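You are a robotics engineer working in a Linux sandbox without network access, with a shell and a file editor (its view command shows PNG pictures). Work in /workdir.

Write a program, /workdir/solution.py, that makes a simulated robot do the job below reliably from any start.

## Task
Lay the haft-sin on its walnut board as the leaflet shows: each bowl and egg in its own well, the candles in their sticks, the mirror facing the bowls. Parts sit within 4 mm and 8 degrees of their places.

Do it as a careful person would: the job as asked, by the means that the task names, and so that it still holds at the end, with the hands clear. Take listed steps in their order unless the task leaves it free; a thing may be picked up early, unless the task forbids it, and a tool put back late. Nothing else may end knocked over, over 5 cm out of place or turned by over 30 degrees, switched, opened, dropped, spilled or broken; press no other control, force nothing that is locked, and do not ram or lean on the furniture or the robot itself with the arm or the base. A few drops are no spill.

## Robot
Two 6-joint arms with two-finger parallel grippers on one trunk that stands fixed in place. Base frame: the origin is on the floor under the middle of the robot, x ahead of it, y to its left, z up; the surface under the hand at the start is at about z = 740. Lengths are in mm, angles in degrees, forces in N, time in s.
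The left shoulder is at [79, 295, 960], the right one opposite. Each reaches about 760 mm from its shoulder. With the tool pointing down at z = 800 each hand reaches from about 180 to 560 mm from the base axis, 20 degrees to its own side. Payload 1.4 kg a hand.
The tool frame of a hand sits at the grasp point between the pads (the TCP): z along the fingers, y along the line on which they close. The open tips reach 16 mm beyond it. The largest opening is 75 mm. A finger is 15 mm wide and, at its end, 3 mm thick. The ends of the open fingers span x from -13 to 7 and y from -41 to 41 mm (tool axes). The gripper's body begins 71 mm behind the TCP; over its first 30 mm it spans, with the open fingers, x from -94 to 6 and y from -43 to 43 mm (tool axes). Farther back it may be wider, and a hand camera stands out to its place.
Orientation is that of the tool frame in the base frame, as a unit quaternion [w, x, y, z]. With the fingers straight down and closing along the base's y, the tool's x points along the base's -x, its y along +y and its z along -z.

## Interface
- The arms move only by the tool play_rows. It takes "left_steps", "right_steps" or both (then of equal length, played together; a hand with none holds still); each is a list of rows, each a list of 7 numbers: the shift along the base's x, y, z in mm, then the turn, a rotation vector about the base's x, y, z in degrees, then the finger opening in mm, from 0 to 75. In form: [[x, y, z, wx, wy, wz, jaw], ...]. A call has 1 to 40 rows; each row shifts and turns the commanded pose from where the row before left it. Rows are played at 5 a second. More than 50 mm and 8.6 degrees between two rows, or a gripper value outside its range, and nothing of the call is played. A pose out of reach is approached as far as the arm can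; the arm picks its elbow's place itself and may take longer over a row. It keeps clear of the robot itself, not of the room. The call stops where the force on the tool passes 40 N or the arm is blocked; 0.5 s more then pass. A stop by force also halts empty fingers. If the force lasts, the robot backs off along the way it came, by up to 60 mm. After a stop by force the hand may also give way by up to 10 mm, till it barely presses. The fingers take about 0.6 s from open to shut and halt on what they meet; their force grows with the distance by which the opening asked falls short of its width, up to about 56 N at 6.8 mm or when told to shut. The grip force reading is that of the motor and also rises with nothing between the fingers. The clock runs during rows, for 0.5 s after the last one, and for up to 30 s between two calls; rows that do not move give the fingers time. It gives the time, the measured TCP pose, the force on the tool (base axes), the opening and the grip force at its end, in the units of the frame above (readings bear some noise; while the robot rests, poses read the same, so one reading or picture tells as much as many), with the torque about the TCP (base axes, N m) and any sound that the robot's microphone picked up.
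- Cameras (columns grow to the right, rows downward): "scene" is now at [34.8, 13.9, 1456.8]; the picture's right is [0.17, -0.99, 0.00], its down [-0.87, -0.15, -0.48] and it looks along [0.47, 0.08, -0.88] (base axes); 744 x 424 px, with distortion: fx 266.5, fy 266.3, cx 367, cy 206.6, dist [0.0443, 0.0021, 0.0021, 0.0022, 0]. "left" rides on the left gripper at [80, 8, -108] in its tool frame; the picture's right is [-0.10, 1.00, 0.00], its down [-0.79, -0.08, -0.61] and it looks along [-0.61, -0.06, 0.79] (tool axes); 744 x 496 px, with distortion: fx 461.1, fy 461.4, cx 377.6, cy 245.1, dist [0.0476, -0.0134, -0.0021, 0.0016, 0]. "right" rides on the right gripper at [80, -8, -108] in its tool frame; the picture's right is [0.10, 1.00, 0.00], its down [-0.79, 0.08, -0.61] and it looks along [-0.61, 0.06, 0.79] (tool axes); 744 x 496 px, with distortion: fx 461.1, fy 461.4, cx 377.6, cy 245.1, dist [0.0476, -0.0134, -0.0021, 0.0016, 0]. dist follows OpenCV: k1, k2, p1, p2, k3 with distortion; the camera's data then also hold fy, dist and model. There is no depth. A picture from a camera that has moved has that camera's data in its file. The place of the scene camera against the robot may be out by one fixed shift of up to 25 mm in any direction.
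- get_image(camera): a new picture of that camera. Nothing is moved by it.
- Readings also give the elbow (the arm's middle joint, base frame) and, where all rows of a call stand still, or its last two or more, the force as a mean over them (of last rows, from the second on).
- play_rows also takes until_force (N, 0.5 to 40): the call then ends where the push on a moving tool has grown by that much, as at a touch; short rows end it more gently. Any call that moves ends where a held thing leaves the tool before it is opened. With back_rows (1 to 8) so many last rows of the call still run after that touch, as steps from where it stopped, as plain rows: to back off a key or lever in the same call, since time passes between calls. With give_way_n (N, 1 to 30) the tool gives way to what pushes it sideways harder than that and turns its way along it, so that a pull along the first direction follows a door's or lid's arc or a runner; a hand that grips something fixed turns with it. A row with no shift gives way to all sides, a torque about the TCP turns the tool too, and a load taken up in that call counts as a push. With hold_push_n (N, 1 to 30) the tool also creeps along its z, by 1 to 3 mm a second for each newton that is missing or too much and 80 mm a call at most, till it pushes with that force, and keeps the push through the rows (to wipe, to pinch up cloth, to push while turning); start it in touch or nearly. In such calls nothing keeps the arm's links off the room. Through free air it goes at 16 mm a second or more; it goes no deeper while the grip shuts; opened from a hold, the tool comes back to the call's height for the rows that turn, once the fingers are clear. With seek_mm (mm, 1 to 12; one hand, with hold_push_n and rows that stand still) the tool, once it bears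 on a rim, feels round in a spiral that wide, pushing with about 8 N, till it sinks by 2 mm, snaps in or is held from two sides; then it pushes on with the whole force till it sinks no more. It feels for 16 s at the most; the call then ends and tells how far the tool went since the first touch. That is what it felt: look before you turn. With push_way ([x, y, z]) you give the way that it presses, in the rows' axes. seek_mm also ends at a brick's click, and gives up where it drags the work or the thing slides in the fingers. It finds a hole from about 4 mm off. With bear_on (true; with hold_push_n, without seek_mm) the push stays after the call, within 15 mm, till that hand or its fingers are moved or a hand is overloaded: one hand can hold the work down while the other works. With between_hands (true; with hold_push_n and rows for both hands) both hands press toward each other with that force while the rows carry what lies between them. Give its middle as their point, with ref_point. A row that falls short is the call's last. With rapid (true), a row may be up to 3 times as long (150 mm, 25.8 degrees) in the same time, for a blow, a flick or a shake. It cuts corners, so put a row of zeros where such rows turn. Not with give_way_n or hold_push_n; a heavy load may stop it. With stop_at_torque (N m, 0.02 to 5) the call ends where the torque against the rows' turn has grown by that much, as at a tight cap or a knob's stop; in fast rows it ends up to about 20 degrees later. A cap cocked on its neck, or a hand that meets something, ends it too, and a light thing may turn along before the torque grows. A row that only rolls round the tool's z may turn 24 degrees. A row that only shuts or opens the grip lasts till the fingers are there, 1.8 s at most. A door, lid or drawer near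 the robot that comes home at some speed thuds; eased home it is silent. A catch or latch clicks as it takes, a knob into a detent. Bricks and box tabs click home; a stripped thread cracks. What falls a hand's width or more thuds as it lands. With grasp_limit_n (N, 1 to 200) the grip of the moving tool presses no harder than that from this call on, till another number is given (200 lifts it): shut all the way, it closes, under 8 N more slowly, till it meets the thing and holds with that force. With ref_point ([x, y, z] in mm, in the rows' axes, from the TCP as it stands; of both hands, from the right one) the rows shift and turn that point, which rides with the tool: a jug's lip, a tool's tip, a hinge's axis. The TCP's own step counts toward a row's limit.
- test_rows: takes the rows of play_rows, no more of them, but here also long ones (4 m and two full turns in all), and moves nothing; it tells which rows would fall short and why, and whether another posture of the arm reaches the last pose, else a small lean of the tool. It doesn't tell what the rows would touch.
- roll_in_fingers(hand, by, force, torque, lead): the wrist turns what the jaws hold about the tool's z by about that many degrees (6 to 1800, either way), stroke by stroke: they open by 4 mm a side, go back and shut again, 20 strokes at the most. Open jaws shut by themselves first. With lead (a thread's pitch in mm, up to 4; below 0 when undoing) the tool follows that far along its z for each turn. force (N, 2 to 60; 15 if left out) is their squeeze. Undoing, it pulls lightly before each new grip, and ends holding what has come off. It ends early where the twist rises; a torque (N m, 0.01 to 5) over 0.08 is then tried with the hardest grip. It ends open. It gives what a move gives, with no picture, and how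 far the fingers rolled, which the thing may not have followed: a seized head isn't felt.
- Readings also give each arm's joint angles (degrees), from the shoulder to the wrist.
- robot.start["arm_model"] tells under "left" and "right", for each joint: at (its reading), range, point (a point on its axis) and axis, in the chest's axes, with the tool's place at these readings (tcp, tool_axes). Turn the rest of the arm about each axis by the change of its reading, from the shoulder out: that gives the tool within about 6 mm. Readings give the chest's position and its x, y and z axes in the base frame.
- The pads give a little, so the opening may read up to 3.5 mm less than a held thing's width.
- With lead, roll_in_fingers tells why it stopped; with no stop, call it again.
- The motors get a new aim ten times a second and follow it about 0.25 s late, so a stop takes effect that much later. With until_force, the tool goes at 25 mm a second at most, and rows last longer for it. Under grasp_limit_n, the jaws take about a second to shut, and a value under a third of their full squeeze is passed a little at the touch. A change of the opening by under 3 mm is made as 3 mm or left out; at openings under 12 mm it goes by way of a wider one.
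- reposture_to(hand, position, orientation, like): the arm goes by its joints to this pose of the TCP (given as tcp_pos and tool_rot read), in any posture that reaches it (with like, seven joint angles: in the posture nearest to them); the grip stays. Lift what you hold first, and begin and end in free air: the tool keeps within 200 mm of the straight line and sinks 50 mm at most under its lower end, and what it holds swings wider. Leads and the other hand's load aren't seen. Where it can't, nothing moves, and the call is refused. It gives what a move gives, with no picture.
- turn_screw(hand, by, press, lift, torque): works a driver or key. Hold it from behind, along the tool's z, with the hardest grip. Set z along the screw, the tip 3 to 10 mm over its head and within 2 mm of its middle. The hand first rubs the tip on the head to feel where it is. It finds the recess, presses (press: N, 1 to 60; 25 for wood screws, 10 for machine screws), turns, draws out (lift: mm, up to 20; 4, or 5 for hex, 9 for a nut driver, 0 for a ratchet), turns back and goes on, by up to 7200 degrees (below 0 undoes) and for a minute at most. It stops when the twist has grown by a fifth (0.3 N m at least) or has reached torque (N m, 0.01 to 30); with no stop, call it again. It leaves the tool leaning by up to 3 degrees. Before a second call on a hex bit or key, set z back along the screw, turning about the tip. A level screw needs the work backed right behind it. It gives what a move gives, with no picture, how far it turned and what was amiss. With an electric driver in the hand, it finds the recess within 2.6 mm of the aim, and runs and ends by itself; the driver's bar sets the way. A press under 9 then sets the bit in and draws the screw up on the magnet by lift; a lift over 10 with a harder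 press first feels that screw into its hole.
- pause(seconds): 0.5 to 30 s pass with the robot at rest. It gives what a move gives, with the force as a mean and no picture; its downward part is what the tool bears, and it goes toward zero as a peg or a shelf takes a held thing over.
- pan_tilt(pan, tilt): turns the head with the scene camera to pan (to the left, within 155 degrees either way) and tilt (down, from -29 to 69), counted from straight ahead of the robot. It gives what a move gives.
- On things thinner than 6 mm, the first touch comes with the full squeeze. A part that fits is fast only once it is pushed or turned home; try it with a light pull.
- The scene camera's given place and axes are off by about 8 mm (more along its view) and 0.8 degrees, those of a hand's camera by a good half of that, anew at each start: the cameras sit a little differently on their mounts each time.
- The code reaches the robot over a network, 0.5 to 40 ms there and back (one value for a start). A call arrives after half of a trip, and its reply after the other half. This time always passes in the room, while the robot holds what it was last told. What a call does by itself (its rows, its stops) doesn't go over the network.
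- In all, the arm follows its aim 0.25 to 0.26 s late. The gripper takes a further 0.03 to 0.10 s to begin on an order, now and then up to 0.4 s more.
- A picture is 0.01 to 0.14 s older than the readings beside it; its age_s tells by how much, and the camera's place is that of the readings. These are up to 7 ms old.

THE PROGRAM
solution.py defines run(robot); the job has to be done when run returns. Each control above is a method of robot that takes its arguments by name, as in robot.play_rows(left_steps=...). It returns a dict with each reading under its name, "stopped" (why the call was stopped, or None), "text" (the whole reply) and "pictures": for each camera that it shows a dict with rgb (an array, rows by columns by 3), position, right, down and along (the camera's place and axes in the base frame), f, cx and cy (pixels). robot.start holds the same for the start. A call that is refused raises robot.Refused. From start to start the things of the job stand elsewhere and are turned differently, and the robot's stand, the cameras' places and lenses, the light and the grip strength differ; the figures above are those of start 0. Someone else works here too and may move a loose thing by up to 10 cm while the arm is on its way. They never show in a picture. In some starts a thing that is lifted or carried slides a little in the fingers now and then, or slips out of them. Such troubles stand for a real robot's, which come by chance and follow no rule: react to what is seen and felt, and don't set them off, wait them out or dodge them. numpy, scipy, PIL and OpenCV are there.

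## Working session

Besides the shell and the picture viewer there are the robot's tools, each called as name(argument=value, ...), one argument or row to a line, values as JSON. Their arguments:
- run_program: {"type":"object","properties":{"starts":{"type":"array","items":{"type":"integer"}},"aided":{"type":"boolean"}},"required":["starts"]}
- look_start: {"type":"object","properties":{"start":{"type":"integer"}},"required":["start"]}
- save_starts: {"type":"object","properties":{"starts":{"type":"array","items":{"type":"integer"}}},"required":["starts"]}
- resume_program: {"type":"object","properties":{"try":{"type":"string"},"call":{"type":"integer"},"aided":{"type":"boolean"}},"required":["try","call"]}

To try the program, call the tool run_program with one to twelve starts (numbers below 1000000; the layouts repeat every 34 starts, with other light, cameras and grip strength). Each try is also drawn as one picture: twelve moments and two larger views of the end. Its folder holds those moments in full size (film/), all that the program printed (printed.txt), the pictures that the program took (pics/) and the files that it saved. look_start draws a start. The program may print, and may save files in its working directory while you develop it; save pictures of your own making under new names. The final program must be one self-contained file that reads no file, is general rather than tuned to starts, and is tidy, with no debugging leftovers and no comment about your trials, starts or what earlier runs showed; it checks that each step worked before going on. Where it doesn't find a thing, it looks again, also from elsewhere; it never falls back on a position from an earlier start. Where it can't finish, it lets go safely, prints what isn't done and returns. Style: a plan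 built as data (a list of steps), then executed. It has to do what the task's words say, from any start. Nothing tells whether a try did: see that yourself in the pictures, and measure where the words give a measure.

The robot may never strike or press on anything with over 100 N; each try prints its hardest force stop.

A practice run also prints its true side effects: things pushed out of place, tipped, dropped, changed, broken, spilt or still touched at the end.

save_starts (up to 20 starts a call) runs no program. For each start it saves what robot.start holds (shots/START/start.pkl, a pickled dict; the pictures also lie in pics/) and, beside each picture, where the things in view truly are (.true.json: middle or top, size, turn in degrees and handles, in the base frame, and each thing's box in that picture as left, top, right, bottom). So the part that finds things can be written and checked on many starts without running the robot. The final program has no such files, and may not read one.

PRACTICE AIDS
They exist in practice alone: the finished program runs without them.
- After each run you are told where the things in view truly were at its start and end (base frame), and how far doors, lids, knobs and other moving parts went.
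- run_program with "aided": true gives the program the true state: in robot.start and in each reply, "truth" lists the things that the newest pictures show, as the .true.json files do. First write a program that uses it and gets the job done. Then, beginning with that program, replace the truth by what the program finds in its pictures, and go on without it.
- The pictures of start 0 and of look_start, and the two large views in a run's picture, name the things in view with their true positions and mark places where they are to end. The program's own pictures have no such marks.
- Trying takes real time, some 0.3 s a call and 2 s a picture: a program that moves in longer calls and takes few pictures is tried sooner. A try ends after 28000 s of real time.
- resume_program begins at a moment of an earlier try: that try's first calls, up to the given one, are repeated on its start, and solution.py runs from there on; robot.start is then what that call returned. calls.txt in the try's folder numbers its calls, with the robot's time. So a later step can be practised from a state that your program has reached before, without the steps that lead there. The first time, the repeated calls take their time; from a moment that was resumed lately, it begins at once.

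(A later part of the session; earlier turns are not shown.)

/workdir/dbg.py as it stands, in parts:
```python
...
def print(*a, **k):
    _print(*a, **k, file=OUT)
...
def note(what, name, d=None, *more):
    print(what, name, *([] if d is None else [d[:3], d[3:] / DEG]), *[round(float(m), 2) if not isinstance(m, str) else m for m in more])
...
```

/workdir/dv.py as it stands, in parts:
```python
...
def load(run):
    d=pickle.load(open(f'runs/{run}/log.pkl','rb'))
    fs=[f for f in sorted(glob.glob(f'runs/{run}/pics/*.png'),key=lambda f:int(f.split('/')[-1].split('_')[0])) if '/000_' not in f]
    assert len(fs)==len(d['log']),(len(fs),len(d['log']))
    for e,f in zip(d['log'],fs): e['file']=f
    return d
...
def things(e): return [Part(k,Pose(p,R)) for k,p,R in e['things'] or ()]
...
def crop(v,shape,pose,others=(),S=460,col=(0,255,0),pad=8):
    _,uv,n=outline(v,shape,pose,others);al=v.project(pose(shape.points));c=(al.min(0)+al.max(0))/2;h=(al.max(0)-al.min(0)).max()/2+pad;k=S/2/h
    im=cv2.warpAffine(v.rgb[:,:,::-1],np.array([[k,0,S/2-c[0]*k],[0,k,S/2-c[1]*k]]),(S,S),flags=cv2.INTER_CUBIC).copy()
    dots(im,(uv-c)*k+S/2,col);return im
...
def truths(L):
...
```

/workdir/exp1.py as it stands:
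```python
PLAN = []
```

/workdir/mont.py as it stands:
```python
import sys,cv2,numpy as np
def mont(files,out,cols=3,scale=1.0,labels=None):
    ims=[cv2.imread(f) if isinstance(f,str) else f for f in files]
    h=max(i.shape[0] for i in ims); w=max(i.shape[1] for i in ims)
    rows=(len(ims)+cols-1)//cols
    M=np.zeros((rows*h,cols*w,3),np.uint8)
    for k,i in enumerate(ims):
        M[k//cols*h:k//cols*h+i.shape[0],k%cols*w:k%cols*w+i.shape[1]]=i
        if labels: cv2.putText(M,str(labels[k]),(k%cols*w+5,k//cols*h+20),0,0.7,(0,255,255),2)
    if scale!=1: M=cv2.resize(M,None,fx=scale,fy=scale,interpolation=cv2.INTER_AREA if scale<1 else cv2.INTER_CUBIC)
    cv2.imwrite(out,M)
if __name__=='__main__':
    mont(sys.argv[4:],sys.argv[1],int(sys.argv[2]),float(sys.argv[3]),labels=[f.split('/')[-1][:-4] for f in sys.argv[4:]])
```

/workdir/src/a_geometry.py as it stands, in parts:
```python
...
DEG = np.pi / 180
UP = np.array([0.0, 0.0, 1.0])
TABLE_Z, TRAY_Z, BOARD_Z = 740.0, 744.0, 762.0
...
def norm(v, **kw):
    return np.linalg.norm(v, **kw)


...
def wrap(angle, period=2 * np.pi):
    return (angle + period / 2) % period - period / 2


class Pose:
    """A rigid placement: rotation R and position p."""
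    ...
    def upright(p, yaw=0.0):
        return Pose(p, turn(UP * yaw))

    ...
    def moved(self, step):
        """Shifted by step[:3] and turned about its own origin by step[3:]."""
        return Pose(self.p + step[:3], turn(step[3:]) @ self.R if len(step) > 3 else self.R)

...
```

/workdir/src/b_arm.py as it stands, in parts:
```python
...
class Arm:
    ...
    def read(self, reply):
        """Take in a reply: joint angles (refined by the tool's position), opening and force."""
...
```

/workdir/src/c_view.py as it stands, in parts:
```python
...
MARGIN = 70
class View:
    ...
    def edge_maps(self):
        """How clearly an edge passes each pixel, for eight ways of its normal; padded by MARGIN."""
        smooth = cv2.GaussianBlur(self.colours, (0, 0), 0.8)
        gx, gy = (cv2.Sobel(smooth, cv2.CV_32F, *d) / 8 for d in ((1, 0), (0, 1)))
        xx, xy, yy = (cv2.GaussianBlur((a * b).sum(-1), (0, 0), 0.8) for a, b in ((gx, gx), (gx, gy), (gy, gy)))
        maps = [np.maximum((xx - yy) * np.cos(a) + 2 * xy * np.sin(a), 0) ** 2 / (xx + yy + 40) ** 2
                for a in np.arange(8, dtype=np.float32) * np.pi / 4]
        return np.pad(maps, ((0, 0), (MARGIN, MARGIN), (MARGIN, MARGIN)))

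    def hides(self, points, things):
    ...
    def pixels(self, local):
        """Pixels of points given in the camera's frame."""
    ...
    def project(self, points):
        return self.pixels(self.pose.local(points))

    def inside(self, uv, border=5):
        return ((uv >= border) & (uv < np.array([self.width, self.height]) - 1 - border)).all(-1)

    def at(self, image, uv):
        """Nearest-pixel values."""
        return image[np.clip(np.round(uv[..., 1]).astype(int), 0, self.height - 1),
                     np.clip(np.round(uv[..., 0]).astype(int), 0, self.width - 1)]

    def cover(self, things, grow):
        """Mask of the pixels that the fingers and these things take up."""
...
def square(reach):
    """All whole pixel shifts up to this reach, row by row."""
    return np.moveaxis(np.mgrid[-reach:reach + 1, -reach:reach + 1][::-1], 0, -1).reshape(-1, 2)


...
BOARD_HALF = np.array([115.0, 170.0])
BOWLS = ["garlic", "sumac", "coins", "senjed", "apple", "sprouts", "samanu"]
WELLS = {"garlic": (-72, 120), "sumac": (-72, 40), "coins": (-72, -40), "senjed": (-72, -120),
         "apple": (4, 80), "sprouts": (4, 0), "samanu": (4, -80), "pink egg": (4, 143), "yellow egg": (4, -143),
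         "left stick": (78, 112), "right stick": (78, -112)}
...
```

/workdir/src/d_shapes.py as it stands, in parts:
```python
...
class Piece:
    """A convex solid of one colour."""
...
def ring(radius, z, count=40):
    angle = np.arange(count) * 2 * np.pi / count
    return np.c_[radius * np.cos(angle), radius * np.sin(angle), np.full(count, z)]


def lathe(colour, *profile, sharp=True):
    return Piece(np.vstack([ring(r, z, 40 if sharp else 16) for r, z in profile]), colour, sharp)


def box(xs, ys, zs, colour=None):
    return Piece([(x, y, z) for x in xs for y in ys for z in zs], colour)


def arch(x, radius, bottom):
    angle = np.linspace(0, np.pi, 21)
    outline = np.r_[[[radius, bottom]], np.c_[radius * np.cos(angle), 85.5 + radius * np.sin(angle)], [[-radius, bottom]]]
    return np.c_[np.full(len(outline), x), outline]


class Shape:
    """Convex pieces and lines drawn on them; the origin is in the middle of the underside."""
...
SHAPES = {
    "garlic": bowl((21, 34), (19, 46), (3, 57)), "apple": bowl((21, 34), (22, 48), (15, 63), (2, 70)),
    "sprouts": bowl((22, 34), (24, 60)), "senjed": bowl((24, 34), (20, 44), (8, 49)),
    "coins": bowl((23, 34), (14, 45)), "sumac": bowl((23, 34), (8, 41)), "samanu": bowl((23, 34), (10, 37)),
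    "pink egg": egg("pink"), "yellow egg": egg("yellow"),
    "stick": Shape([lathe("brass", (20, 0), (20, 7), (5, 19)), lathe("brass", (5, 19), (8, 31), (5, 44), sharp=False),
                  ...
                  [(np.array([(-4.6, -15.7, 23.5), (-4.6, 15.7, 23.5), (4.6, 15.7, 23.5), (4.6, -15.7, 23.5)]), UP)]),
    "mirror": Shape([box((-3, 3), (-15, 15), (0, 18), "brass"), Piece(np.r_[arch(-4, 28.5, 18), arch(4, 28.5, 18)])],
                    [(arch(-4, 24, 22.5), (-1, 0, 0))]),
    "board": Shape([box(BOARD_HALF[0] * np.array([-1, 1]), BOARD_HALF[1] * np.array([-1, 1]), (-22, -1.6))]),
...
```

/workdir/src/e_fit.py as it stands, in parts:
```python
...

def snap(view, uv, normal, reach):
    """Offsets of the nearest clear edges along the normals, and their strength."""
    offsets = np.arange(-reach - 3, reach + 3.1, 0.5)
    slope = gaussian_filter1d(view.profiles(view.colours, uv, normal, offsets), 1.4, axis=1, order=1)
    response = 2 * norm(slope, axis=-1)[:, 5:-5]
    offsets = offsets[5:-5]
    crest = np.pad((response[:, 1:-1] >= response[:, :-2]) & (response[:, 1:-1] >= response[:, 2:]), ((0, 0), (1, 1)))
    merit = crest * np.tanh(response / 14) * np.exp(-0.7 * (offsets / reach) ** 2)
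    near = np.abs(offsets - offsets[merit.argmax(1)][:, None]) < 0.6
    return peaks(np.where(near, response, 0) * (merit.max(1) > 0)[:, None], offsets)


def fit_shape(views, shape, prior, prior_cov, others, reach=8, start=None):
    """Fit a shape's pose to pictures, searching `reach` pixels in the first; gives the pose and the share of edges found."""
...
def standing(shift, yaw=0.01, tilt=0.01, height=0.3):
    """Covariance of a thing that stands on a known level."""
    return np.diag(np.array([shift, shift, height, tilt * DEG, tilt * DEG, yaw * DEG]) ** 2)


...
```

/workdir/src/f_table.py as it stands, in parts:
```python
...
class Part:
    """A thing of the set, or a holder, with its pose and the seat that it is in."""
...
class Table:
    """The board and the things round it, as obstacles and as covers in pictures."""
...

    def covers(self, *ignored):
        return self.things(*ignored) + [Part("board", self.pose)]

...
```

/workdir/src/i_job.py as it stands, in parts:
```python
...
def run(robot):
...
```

```bash
cd /workdir && export OMP_NUM_THREADS=1 && cat > src/g_find.py <<'E'
# ---------------------------------------------------------------- finding parts

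# Colours as ranges of log(red / green) and log(green / blue).
COLOURS = {"teal": (-0.9, -0.12, -0.2, 0.22), "red": (0.8, 1.6, -0.05, 0.35), "pink": (0.4, 0.9, -0.4, -0.05),
           "yellow": (0.0, 0.35, 0.85, 1.8), "brass": (-0.05, 0.65, 0.55, 2.0)}
# What the bowls hold, as those two values and half the log of the brightness.
CONTENTS = {"garlic": (0.01, 0.06, 2.77), "sumac": (0.48, -0.08, 2.5), "coins": (0.16, 0.7, 2.72), "senjed": (0.55, 0.5, 2.68),
            "apple": (0.95, 0.42, 2.7), "sprouts": (-0.46, 0.78, 2.36), "samanu": (0.19, 0.18, 2.56)}
# For each sort of part: its colour, points that show it, and the turns in which to try its outline.
SIGNS = {"bowl": ("teal", ring(25.5, 32, 12), [0]),
         "pink egg": ("pink", np.r_[ring(13, 32, 6), ring(9, 50, 6)], [0]),
         "yellow egg": ("yellow", np.r_[ring(13, 32, 6), ring(9, 50, 6)], [0]),
         "candle": ("red", np.linspace([0, 0, 22], [0, 0, 78], 12), [0]),
         "stick": ("brass", np.r_[ring(15, 4, 5), ring(9, 60, 5), [[0, 0, 25], [0, 0, 38]]], [0]),
         "foot": ("brass", np.r_[ring(13, 4, 6), ring(9, 20, 6)], range(-90, 90, 10)),
         "mirror": ("brass", np.r_[arch(0, 26, 20, 111)[::4], ring(26, 40, 4)[1::2], ring(26, 60, 4)[1::2]], range(-40, 41, 10))}


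def tints(rgb):
    light = np.log(rgb + 15)
    return np.stack([light[..., 0] - light[..., 1], light[..., 1] - light[..., 2], light.max(-1) / 2], -1)


def showing(view, points):
    """Pixels of points, and whether they are near enough and not behind the fingers."""
    uv = view.project(points)
    return uv, view.inside(uv) & (view.at(view.finger_mask, uv) == 0) & (norm(points - view.pose.p, axis=-1) < 620)


def coloured_spots(table, views, sort, centre, span):
    """Places within `span` of a point where the pictures agree on the colour of this sort of part, the best first."""
    colour, probes, _ = SIGNS[sort]
    low, high = np.reshape(COLOURS[colour], (2, 2)).T
    cells = table.grounded(np.moveaxis(np.mgrid[-span[0]:span[0]:5.0, -span[1]:span[1]:5.0], 0, -1) + centre[:2])
    hits, looks = np.zeros(cells.shape[:2]), np.full(cells.shape[:2], 0.6 * len(probes))
    for view in views:
        tint = tints(view.colours)[..., :2]
        match = cv2.blur(np.clip(0.5 + np.minimum(tint - low, high - tint).min(-1) / 0.12, 0, 1), (3, 3))
        near = view.inside(view.project(cells), -60)
        uv, shown = showing(view, cells[near][:, None] + probes)
        hits[near] += (view.at(match, uv) * shown).sum(1)
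        looks[near] += shown.sum(1)
    score = hits / looks
    tops = (score == cv2.dilate(score, np.ones((9, 9)))) & (score > 0.2)
    return sorted(zip(score[tops], cells[tops]), key=lambda spot: -spot[0])


def contents_match(views, pose, kind):
    """How well (0 to 1) what a bowl holds has this kind's colour."""
    samples = []
    for view in views:
        uv, shown = showing(view, pose(np.r_[ring(15, 37, 12), ring(9, 41, 6)]))
        samples.append(view.at(view.colours, uv[shown]))
    return np.exp(-(norm(tints(np.median(np.vstack(samples), axis=0)) - CONTENTS[kind]) / 0.35) ** 2)


def best_views(views, shape, pose):
    """The few views that show most of a part, from nearest."""
    points = pose(shape.envelope.points)
    worth = np.array([showing(view, points)[1].mean() ** 3 / norm(view.pose.p - pose.p) for view in views])
    return [views[k] for k in np.argsort(-worth)[:4] if worth[k] > 0.1 * worth.max()]


def examine(table, views, kind, spot, turns, others):
    """The pose near a spot in which a part's outline fits best, and the share of its edges that are found."""
    shape, shifts = SHAPES[kind], np.c_[1.5 * square(8), np.zeros(17 ** 2)]
    pose, _ = max((sweep(views, shape, Pose.upright(spot, table.pose.yaw + yaw * DEG), shifts, others) for yaw in turns),
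                  key=lambda trial: trial[1])
    return fit_shape(views, shape, pose, standing(3, 6 if len(turns) > 1 else 0.01, 0.01, 2), others, 0)


def detect(table, views, wanted, centre, span, known):
    """Find as many of the wanted kinds as show within `span` of a point, apart from the things known."""
    def is_free(kind, point, things):
        return all(norm((thing.pose.p - point)[:2]) > 0.6 * (thing.shape.radius + SHAPES[kind].radius) for thing in things)

    candidates = []
    for sort, (_, _, turns) in SIGNS.items():
        kinds = [kind for kind in wanted if kind == sort or (sort == "bowl" and kind in BOWLS)]
        spots = coloured_spots(table, views, sort, centre, span) if kinds else []
        for colour, spot in [s for s in spots if is_free(kinds[0], s[1], known)][:len(kinds) + 5]:
            near = best_views(views, SHAPES[kinds[0]], Pose(spot))
            match = {kind: contents_match(near, Pose(spot), kind) if sort == "bowl" else 1 for kind in kinds}
            pose, share = examine(table, near, max(match, key=match.get), spot, turns, known)
            note("candidate", sort, pose - table.pose, colour, share, max(match.values()))  # dbg
            candidates += [(share * min(1, colour + 0.5) * match[kind] ** 0.5, kind, pose) for kind in match]
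    found, wanted = [], list(wanted)
    for merit, kind, pose in sorted(candidates, key=lambda candidate: -candidate[0]):
        if merit > 0.42 and kind in wanted and is_free(kind, pose.p, found + known):
            found.append(Part(kind, pose))
            found[-1].merit = merit  # dbg
            wanted.remove(kind)
    return found


E
python3 - <<'E'
def sub(f,a,b):
    s=open(f).read();assert s.count(a)==1,(f,a,s.count(a));open(f,'w').write(s.replace(a,b))
sub('src/d_shapes.py','''def arch(x, radius, bottom):
    angle = np.linspace(0, np.pi, 21)
    outline = np.r_[[[radius, bottom]], np.c_[radius * np.cos(angle), 85.5 + radius * np.sin(angle)], [[-radius, bottom]]]
    return np.c_[np.full(len(outline), x), outline]''','''def arch(x, half, bottom, top):
    angle = np.linspace(0, np.pi, 21)
    outline = np.r_[[[half, bottom]], np.c_[half * np.cos(angle), 79 + (top - 79) * np.sin(angle)], [[-half, bottom]]]
    return np.c_[np.full(len(outline), x), outline]''')
sub('src/d_shapes.py','''Shape([box((-3, 3), (-15, 15), (0, 18), "brass"), Piece(np.r_[arch(-4, 28.5, 18), arch(4, 28.5, 18)])],
                    [(arch(-4, 24, 22.5), (-1, 0, 0))]),''','''Shape([box((-3, 3), (-14.8, 14.8), (0, 17)), Piece(np.r_[arch(-4, 28.6, 17, 114), arch(4, 28.6, 17, 114)])],
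                    [(arch(-4, 24.1, 21, 108), (-1, 0, 0))]),''')
sub('src/c_view.py','''        return np.pad(maps, ((0, 0), (MARGIN, MARGIN), (MARGIN, MARGIN)))
''','''        return np.pad([cv2.dilate(m, None) for m in maps], ((0, 0), (MARGIN, MARGIN), (MARGIN, MARGIN)))

    @cached_property
    def finger_mask(self):
        return self.cover([], 3)

    def edge_strength(self, uv, normal):
        """How clearly an edge with this normal passes each of these pixels."""
        ways = np.round(np.arctan2(normal[:, 1], normal[:, 0]) / np.pi * 8).astype(int) % 8
        u, v = np.moveaxis(np.clip(np.round(uv).astype(int), -1, [self.width, self.height]) + MARGIN, -1, 0)
        return self.edge_maps[ways, v, u]
''')
sub('src/e_fit.py','''def snap(''','''def sweep(views, shape, pose, shifts, others):
    """Of all these shifts of a pose, the one at which the shape's contour lies best on edges, and how well (0 to 1)."""
    total, count = np.zeros(len(shifts)), 5
    for view in views:
        points, _, normal = outline(view, shape, pose, others)
        total += view.edge_strength(view.project(pose(points[::2]) + shifts[:, None]), normal[::2]).sum(1)
        count += len(points[::2])
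    return pose.moved(shifts[total.argmax()]), total.max() / count


def snap(''')
sub('src/f_table.py','''    def covers(self''','''    def grounded(self, xy):
        """Points on the board or on the trays' level."""
        on_board = (np.abs((xy - self.pose.p[:2]) @ self.pose.R[:2, :2]) < BOARD_HALF).all(-1, keepdims=True)
        return np.concatenate([xy, np.where(on_board, BOARD_Z, TRAY_Z)], -1)

    def covers(self''')
E
cat > dt.py <<'E'
import dv
from dv import *
import time
N=[]
dv.note=lambda *a:N.append(a)
runs=sorted(r.split('/')[1] for r in glob.glob('runs/'+sys.argv[1]))
for r in runs:
    L=load(r)['log'];b,T=truths(L[:21]);tb=Table(b);V=[view(e) for e in L[1:21]];t0=time.time();N.clear()
    F=detect(tb,V,[s.kind for s in PLAN],b.p,(300,600),[])
    o=[]
    for t in T:
        c=[f for f in F if f.kind==t.kind and norm(f.pose.p-t.pose.p)<10]
        o.append(f"{t.kind[:3]} "+('MISSING' if not c else f"{norm((c[0].pose.p-t.pose.p)[:2]):.0f}/{c[0].pose.p[2]-744:.0f}/{c[0].merit:.2f}"+(f"/{wrap(c[0].pose.yaw-t.pose.yaw,np.pi)/DEG:.0f}" if t.kind in('foot','mirror') else '')))
    false=[(n[1],round(n[3],2),round(n[4],2)) for n in N if not any((t.kind==n[1] or t.kind in BOWLS and n[1]=='bowl') and norm(t.pose.p-b.p-n[2][:3])<10 for t in T)]
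    print(r[4:],f'{time.time()-t0:.0f}s',*o,[(a,float(x),float(y)) for a,x,y in sorted(false,key=lambda f:-f[2])[:3]],flush=True)
E
python3 dt.py '017_*'
```

```text
start35 13s gar 1/1/0.83 sum 2/0/0.74 coi 1/1/0.75 sen 3/-5/0.47 app 1/1/0.81 spr 0/0/0.75 sam 1/0/0.62 pin 1/1/0.81 sti 1/1/0.85 can 1/-0/0.80 yel 0/1/0.76 sti 1/1/0.78 can 1/-0/0.79 foo 0/0/0.94/1 mir 1/-0/0.80/-0 [('yellow egg', 0.21, 0.52), ('pink egg', 0.4, 0.46), ('foot', 0.53, 0.46)]
start36 12s gar 1/1/0.68 sum 3/1/0.68 coi 1/2/0.71 sen 2/2/0.50 app 1/1/0.77 spr 3/0/0.64 sam 1/1/0.49 pin 3/1/0.72 sti 1/0/0.79 can 1/-0/0.78 yel 2/1/0.81 sti 2/0/0.81 can 3/0/0.79 foo 2/0/0.80/-0 mir 3/-0/0.81/-1 [('foot', 0.32, 0.43), ('pink egg', 0.36, 0.33), ('yellow egg', 0.23, 0.33)]
start37 12s gar MISSING sum 1/1/0.74 coi 1/1/0.72 sen 0/1/0.61 app 0/1/0.62 spr 2/2/0.55 sam MISSING pin 1/1/0.73 sti 1/1/0.79 can 1/0/0.80 yel 1/1/0.74 sti 1/1/0.80 can 1/0/0.74 foo 1/0/0.82/1 mir 2/-0/0.79/0 [('yellow egg', 0.21, 0.46), ('pink egg', 0.41, 0.36), ('stick', 0.61, 0.34)]
start38 12s gar 1/1/0.77 sum 1/0/0.67 coi 1/2/0.70 sen 1/0/0.60 app 0/1/0.74 spr 0/-0/0.74 sam 1/-2/0.56 pin 1/1/0.75 sti 0/0/0.82 can 0/-0/0.77 yel 1/1/0.74 sti 1/1/0.75 can 0/-1/0.79 foo 1/1/0.84/-0 mir 1/0/0.82/-1 [('foot', 0.47, 0.44), ('pink egg', 0.45, 0.4), ('stick', 0.51, 0.36)]
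start40 12s gar 1/1/0.73 sum 1/1/0.76 coi 0/1/0.65 sen 3/-2/0.54 app 1/2/0.74 spr 1/1/0.71 sam 1/1/0.62 pin 1/1/0.84 sti 1/1/0.70 can 1/-0/0.82 yel 1/1/0.72 sti 1/1/0.66 can 1/-1/0.78 foo 1/0/0.86/-1 mir 2/0/0.77/0 [('foot', 0.63, 0.66), ('pink egg', 0.47, 0.45), ('yellow egg', 0.25, 0.42)]
start41 12s gar 1/1/0.70 sum 2/1/0.73 coi 0/2/0.72 sen 2/1/0.60 app 1/1/0.72 spr 1/-1/0.69 sam 1/-0/0.54 pin 2/1/0.75 sti 1/1/0.75 can 1/-0/0.79 yel 2/0/0.77 sti 2/1/0.79 can 2/-0/0.72 foo 1/1/0.88/0 mir 1/-0/0.79/0 [('pink egg', 0.68, 0.39), ('bowl', 0.33, 0.34), ('stick', 0.57, 0.34)]
start42 12s gar 2/1/0.82 sum 3/1/0.75 coi 3/2/0.72 sen 2/0/0.68 app 2/1/0.75 spr 2/1/0.74 sam 1/-2/0.56 pin 1/1/0.83 sti 1/0/0.87 can 0/-0/0.79 yel 1/1/0.77 sti 1/0/0.83 can 2/-0/0.80 foo 2/0/0.86/0 mir 1/-0/0.80/-0 [('foot', 0.48, 0.52), ('yellow egg', 0.23, 0.45), ('foot', 0.73, 0.4)]
start43 12s gar 1/1/0.75 sum 2/-3/0.62 coi 1/2/0.57 sen 3/-4/0.51 app 1/1/0.70 spr 1/0/0.62 sam 1/-1/0.50 pin 1/1/0.69 sti 0/1/0.75 can 0/-0/0.77 yel 1/1/0.76 sti 0/1/0.77 can 0/-0/0.79 foo 0/1/0.81/-0 mir 0/0/0.81/-0 [('foot', 0.38, 0.48), ('pink egg', 0.55, 0.36), ('stick', 0.54, 0.33)]
start44 12s gar 0/1/0.79 sum 1/1/0.69 coi 1/1/0.59 sen 1/1/0.55 app 1/1/0.80 spr 2/0/0.66 sam 2/-1/0.58 pin 3/1/0.79 sti 2/1/0.85 can 2/-0/0.80 yel 1/1/0.80 sti 3/1/0.82 can 3/0/0.83 foo 2/0/0.88/-1 mir 2/0/0.80/-1 [('yellow egg', 0.22, 0.43), ('foot', 0.25, 0.42), ('pink egg', 0.48, 0.41)]
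start45 12s gar 1/-2/0.75 sum 0/0/0.78 coi 0/2/0.64 sen 4/-4/0.53 app 1/1/0.78 spr 2/-0/0.56 sam 0/2/0.67 pin 2/1/0.79 sti 1/1/0.82 can 1/-0/0.82 yel 1/1/0.78 sti 2/1/0.74 can 2/-0/0.73 foo 2/1/0.86/-0 mir 2/0/0.79/-0 [('foot', 0.36, 0.41), ('pink egg', 0.54, 0.38), ('foot', 0.71, 0.38)]
start46 12s gar 1/1/0.74 sum 0/1/0.72 coi 0/1/0.63 sen 4/-0/0.46 app 0/1/0.60 spr 1/-0/0.73 sam 2/-2/0.55 pin 2/1/0.80 sti 1/0/0.76 can 1/-0/0.82 yel 1/1/0.80 sti 1/1/0.73 can 1/0/0.77 foo 1/0/0.86/-0 mir 2/0/0.79/-1 [('foot', 0.54, 0.47), ('foot', 0.31, 0.43), ('pink egg', 0.44, 0.39)]
start47 12s gar 1/1/0.81 sum 3/-1/0.67 coi 1/1/0.72 sen 2/1/0.69 app 1/1/0.70 spr 1/0/0.72 sam 1/1/0.66 pin 2/1/0.76 sti 2/1/0.74 can 2/0/0.77 yel 2/1/0.81 sti 3/1/0.79 can 3/-0/0.80 foo 2/1/0.85/0 mir 3/0/0.79/-0 [('yellow egg', 0.22, 0.53), ('pink egg', 0.68, 0.4), ('yellow egg', 0.25, 0.34)]
```

```bash
cd /workdir && export OMP_NUM_THREADS=1 && cat > t.py <<'E'
import dv
from dv import *
N=[];dv.note=lambda *a:N.append(a)
L=load('017_start37')['log'];b,T=truths(L[:21]);tb=Table(b);V=[view(e) for e in L[1:21]]
F=detect(tb,V,BOWLS,b.p,(300,600),[])
for n in N: print(n[1],n[2][:3]+b.p,np.array(n[3:]))
print([(t.kind,t.pose.p) for t in T if t.kind in BOWLS])
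ims=[]
for k in('garlic','samanu','senjed','sumac'):
    t=[t for t in T if t.kind==k][0]
    for v in best_views(V,t.shape,t.pose): ims.append(crop(v,t.shape,t.pose,[],S=400))
mont(ims,'v/m.png',4)
E
python3 t.py
```

```text
bowl [466.72 347.63 744.53] [0.6  0.71 0.77]
bowl [385.39 385.72 744.85] [0.6  0.83 0.85]
bowl [468.98 425.74 745.1 ] [0.59 0.63 0.86]
bowl [472.08 503.81 744.98] [0.53 0.76 0.95]
bowl [549.58 379.13 745.46] [0.53 0.76 0.92]
bowl [573.89 492.33 746.08] [0.49 0.58 0.92]
bowl [388.57 471.84 745.4 ] [0.45 0.66 0.95]
bowl [435.95 379.98 744.7 ] [0.43 0.2  0.82]
bowl [427.57 486.44 743.52] [0.35 0.32 0.77]
bowl [464.02 451.65 744.1 ] [0.33 0.3  0.67]
bowl [520.5  335.45 743.42] [0.31 0.22 0.85]
bowl [525.46 490.15 743.55] [0.26 0.18 0.81]
[('garlic', array([385.96, 385.67, 744.  ])), ('sumac', array([472.96, 503.67, 744.  ])), ('coins', array([549.96, 378.67, 744.  ])), ('senjed', array([388.96, 471.67, 744.  ])), ('apple', array([466.96, 347.67, 744.  ])), ('sprouts', array([571.96, 491.67, 744.  ])), ('samanu', array([469.96, 425.67, 744.  ]))]
```

View /workdir/v/m.png

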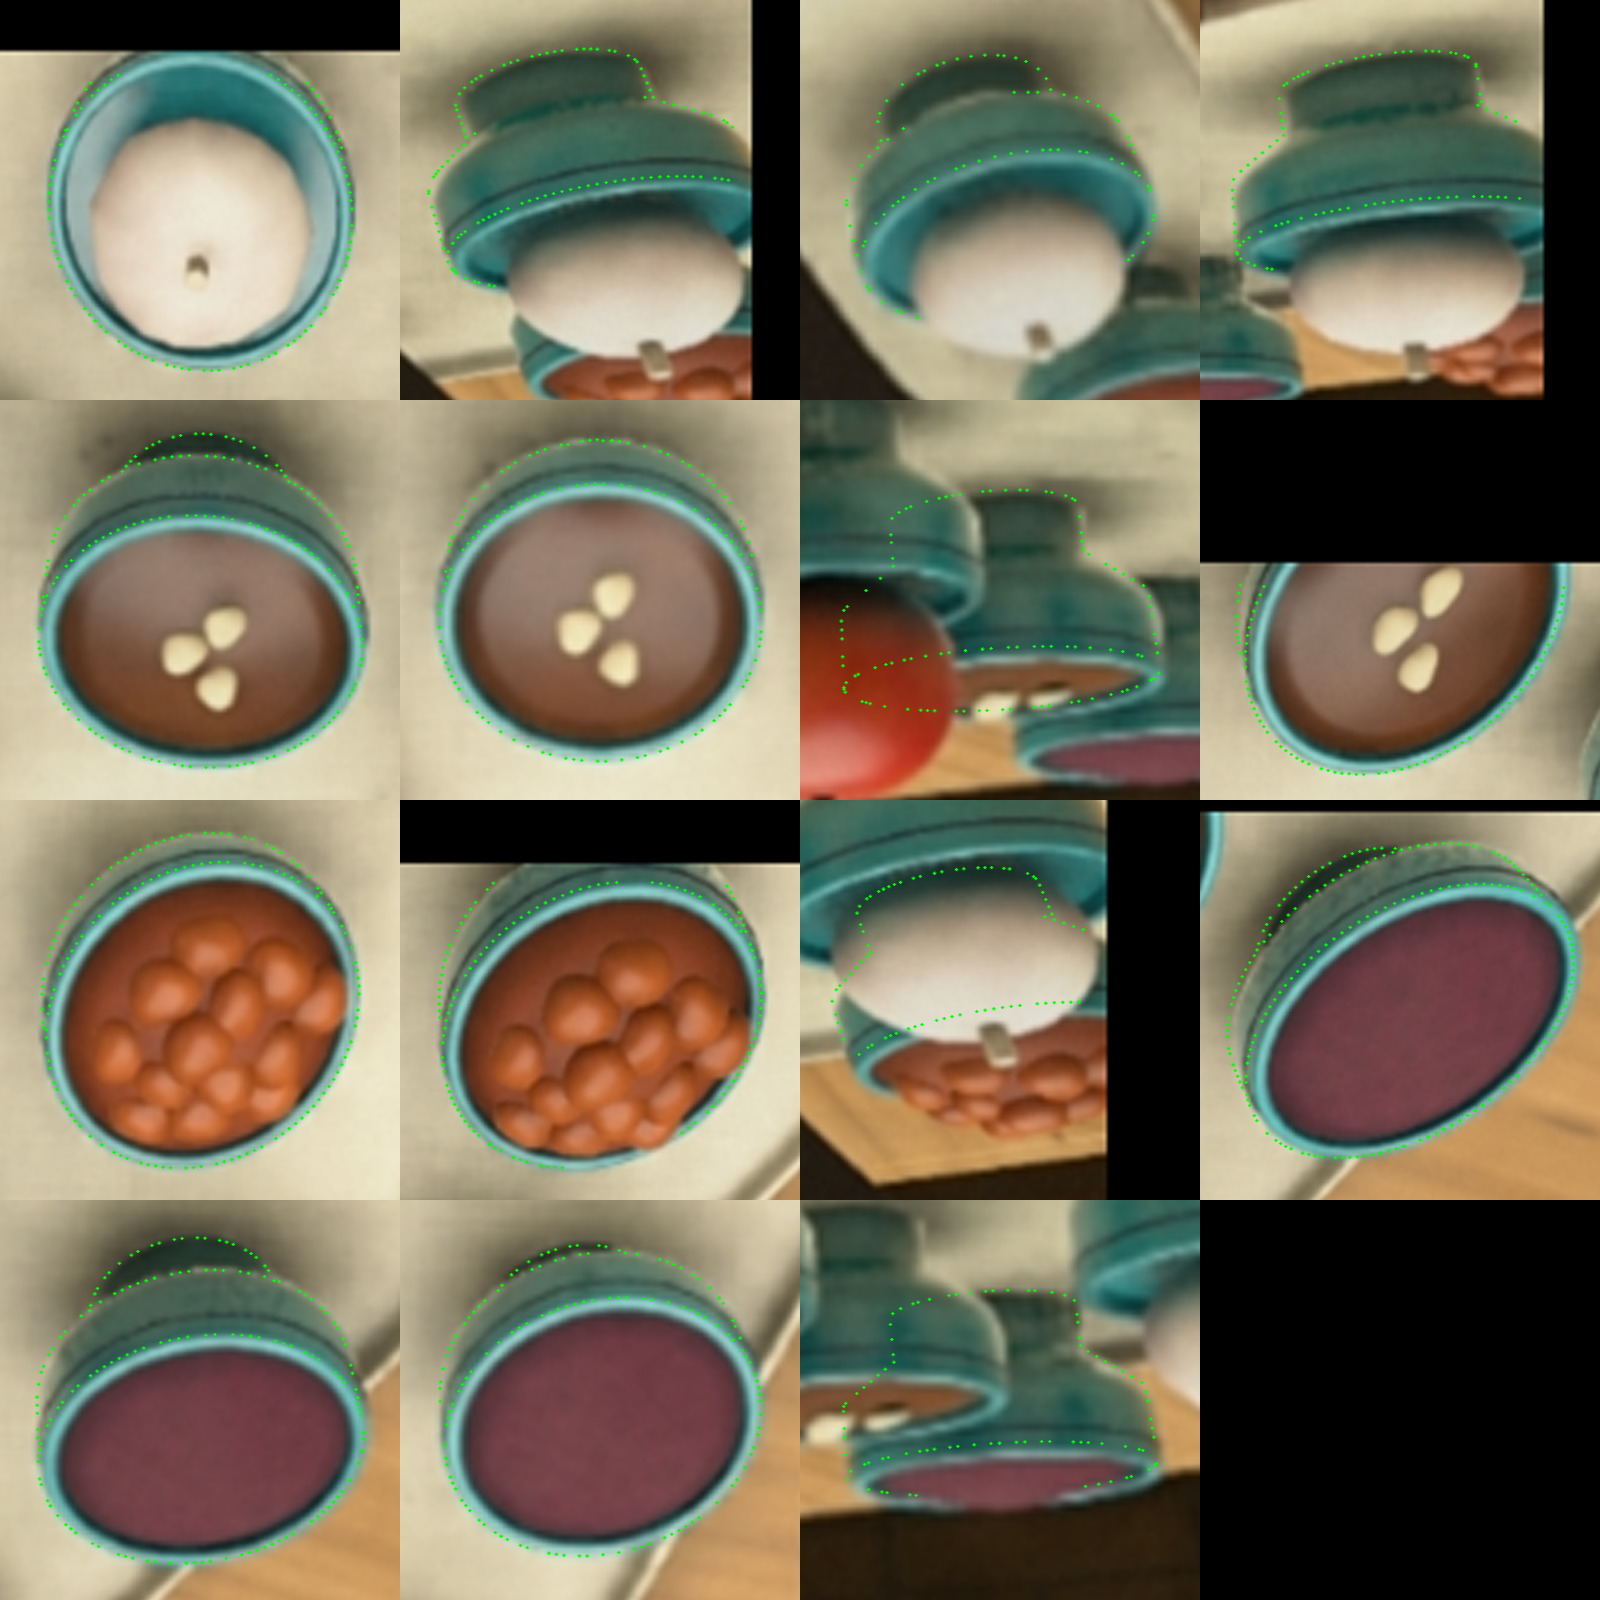

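```bash
cd /workdir && export OMP_NUM_THREADS=1 && cat > so.py <<'E'
from dv import *
what=sys.argv[1]
if what=='bowl':
    P=dict(r0=16.5,z0=10,r1=26.5,z1=19,z2=34,ri=24.4,zi=34);kinds=['sumac','samanu','coins','garlic','senjed','apple']
    def mk(p,k): return Shape([lathe(None,(p['r0'],0),(p['r0'],p['z0'])),lathe(None,(p['r0'],p['z0']),(p['r1'],p['z1']),(27,p['z2'])),SHAPES[k].pieces[2]],[(ring(p['ri'],p['z2']),UP)])
    del P['zi']
else:
    P=dict(r0=12.5,z0=8,z1=13,R=19,k=0.1,zc=37.5,h=25.5);kinds=['pink egg','yellow egg']
    def mk(p,k): return Shape([lathe(None,(p['r0'],0),(p['r0'],p['z0']),(5,p['z1'])),lathe(None,*[(p['R']*np.sin(a)*(1+p['k']*np.cos(a)),p['zc']-p['h']*np.cos(a)) for a in np.linspace(.15,3,14)])])
D=[]
for run in('016_start5','016_start33','016_start0'):
    L=load(run)['log']
    for i,e in enumerate(L):
        k=e['tag'].split(' ',1)[1]
        if k in kinds and e['tag'].startswith('confirm') and e['tracked'] or k in kinds and what!='bowl' and e['tag'].startswith('place') and e['tracked']:
            v=view(e);T=things(e);m=[t for t in T if t.kind==k][0];o=[t for t in T if t is not m]
            if m.pose.p[2]>760: continue
            st=Pose(*e['board'])@Pose((*WELLS[k],-8))
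            D.append([v,o,st,k,f'{run[9:]} {i}'])
D=D[:16];print(len(D))
def score(P,out=False):
    tot=[];S={k:mk(P,k) for k in kinds};ims=[]
    for v,o,st,k,lab in D:
        pose,sh0=fit_shape([v],S[k],st,standing(1.5,.01,.3,.25),o,6)
        pts,uv,n=outline(v,S[k],pose,o);sh,s=snap(v,uv,n,2);tot.append(np.mean((s>4)*np.exp(-sh**2/2/0.8**2)))
        if out: print(lab,k,(pose-st)[:3],round(sh0,2),(fit_shape([v],S[k],pose,standing(3,.01,1,3),o,0)[0]-st)[:3]);ims.append(crop(v,S[k],pose,o,S=400))
    if out: mont(ims[:10],f'v/{what}.png',5)
    return np.mean(tot)
b=score(P);print(b)
for step in(.8,.4,.2):
    for k in P:
        for sg in(1,-1):
            ok=False
            while True:
                Q=dict(P);Q[k]+=sg*step*(.04 if k=='k' else 1 if k[0] in 'zh' else .5);s=score(Q)
                if s>b+3e-4: b,P,ok=s,Q,True
                else: break
            if ok: break
    print(round(b,3),{k:round(x,2) for k,x in P.items()},flush=True)
score(P,True)
E
python3 so.py bowl > v/b.txt & python3 so.py egg > v/e.txt; wait; cat v/b.txt v/e.txt; python3 mont.py v/m.png 1 1 v/bowl.png v/egg.png
```

```text
16
0.6490550546143279
0.788 {'r0': 14.9, 'z0': 6.8, 'r1': 26.9, 'z1': 19, 'z2': 34, 'ri': 24.8}
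0.796 {'r0': 14.9, 'z0': 6.8, 'r1': 26.9, 'z1': 19, 'z2': 34, 'ri': 25.0}
0.799 {'r0': 14.9, 'z0': 6.6, 'r1': 26.9, 'z1': 19, 'z2': 34.2, 'ri': 25.0}
5 148 apple [0.88 0.15 0.18] 0.76 [0.79 0.   0.99]
5 160 samanu [0.34 0.06 0.05] 0.95 [ 0.47 -0.16 -0.05]
5 182 garlic [-0.07 -0.68  0.03] 0.88 [ 0.04 -0.82  0.02]
5 189 sumac [ 1.78 -0.96  0.02] 0.94 [ 2.04 -1.11 -0.19]
5 196 coins [-0.31 -0.87  0.2 ] 0.85 [-0.33 -1.06  0.52]
5 203 senjed [-0.22 -1.27  0.12] 0.94 [-0.13 -1.46  0.35]
33 72 apple [ 0.97 -0.74  0.16] 0.79 [ 1.03 -0.75  0.74]
33 84 samanu [ 0.59 -1.04  0.24] 0.85 [ 0.39 -0.76  0.59]
33 110 garlic [ 0.24 -0.58  0.02] 0.95 [ 0.59 -0.68 -0.04]
33 116 sumac [-0.05  0.05 -0.1 ] 0.95 [ 0.13 -0.14 -0.37]
33 125 coins [-0.09 -0.39  0.05] 0.87 [ 0.01 -0.53  0.04]
33 136 senjed [ 0.04 -0.35  0.11] 0.93 [ 0.08 -0.57  0.27]
0 111 apple [ 0.96 -0.07  0.17] 0.79 [ 0.99 -0.06  0.83]
0 124 samanu [-0.11 -0.56  0.02] 0.95 [-0.01 -0.67 -0.07]
0 187 garlic [ 0.44 -0.35 -0.1 ] 0.93 [ 0.91 -0.51 -0.57]
0 193 sumac [ 0.59  0.44 -0.09] 0.96 [ 0.77  0.36 -0.28]
14
0.4446737201635312
0.539 {'r0': 12.1, 'z0': 8, 'z1': 13.8, 'R': 19.8, 'k': 0.1, 'zc': 39.1, 'h': 25.5}
0.564 {'r0': 12.1, 'z0': 8.4, 'z1': 13.4, 'R': 19.6, 'k': 0.1, 'zc': 39.5, 'h': 25.5}
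0.582 {'r0': 12.0, 'z0': 8.6, 'z1': 13.6, 'R': 19.5, 'k': 0.1, 'zc': 39.5, 'h': 25.7}
5 169 pink egg [ 1.3  -2.45  0.07] 0.62 [ 1.49 -2.44  0.04]
5 170 pink egg [-0.41  1.64 -0.05] 0.62 [-0.57  1.71  0.09]
33 91 pink egg [-0.39 -0.58 -0.2 ] 0.68 [-0.55 -0.2  -0.34]
33 92 pink egg [-0.96 -0.75 -0.19] 0.71 [-0.4  -0.09 -1.49]
33 103 yellow egg [ 0.81 -2.46  0.02] 0.79 [ 1.09 -2.62 -0.02]
33 104 yellow egg [-0.27  1.7  -0.29] 0.74 [ 0.11  0.92 -0.92]
0 144 yellow egg [-0.35 -0.01 -0.05] 0.68 [-0.09 -0.07 -0.21]
0 147 yellow egg [-0.19  0.56 -0.15] 0.64 [ 0.19  0.98 -0.59]
0 154 yellow egg [ 0.01 -0.08  0.02] 0.67 [-0.17  0.01  0.01]
0 160 yellow egg [-0.54 -0.01 -0.06] 0.65 [-0.63  0.16 -0.11]
0 163 yellow egg [ 2.23 -1.68  0.02] 0.42 [ 2.72 -1.78  0.9 ]
0 170 yellow egg [-1.09 -0.32 -0.2 ] 0.66 [-1.01  0.03 -0.52]
0 180 yellow egg [-0.67 -0.77 -0.2 ] 0.67 [-0.45 -0.49 -0.56]
0 181 yellow egg [-0.84 -1.72 -0.13] 0.74 [-0.57 -1.66 -0.7 ]
```

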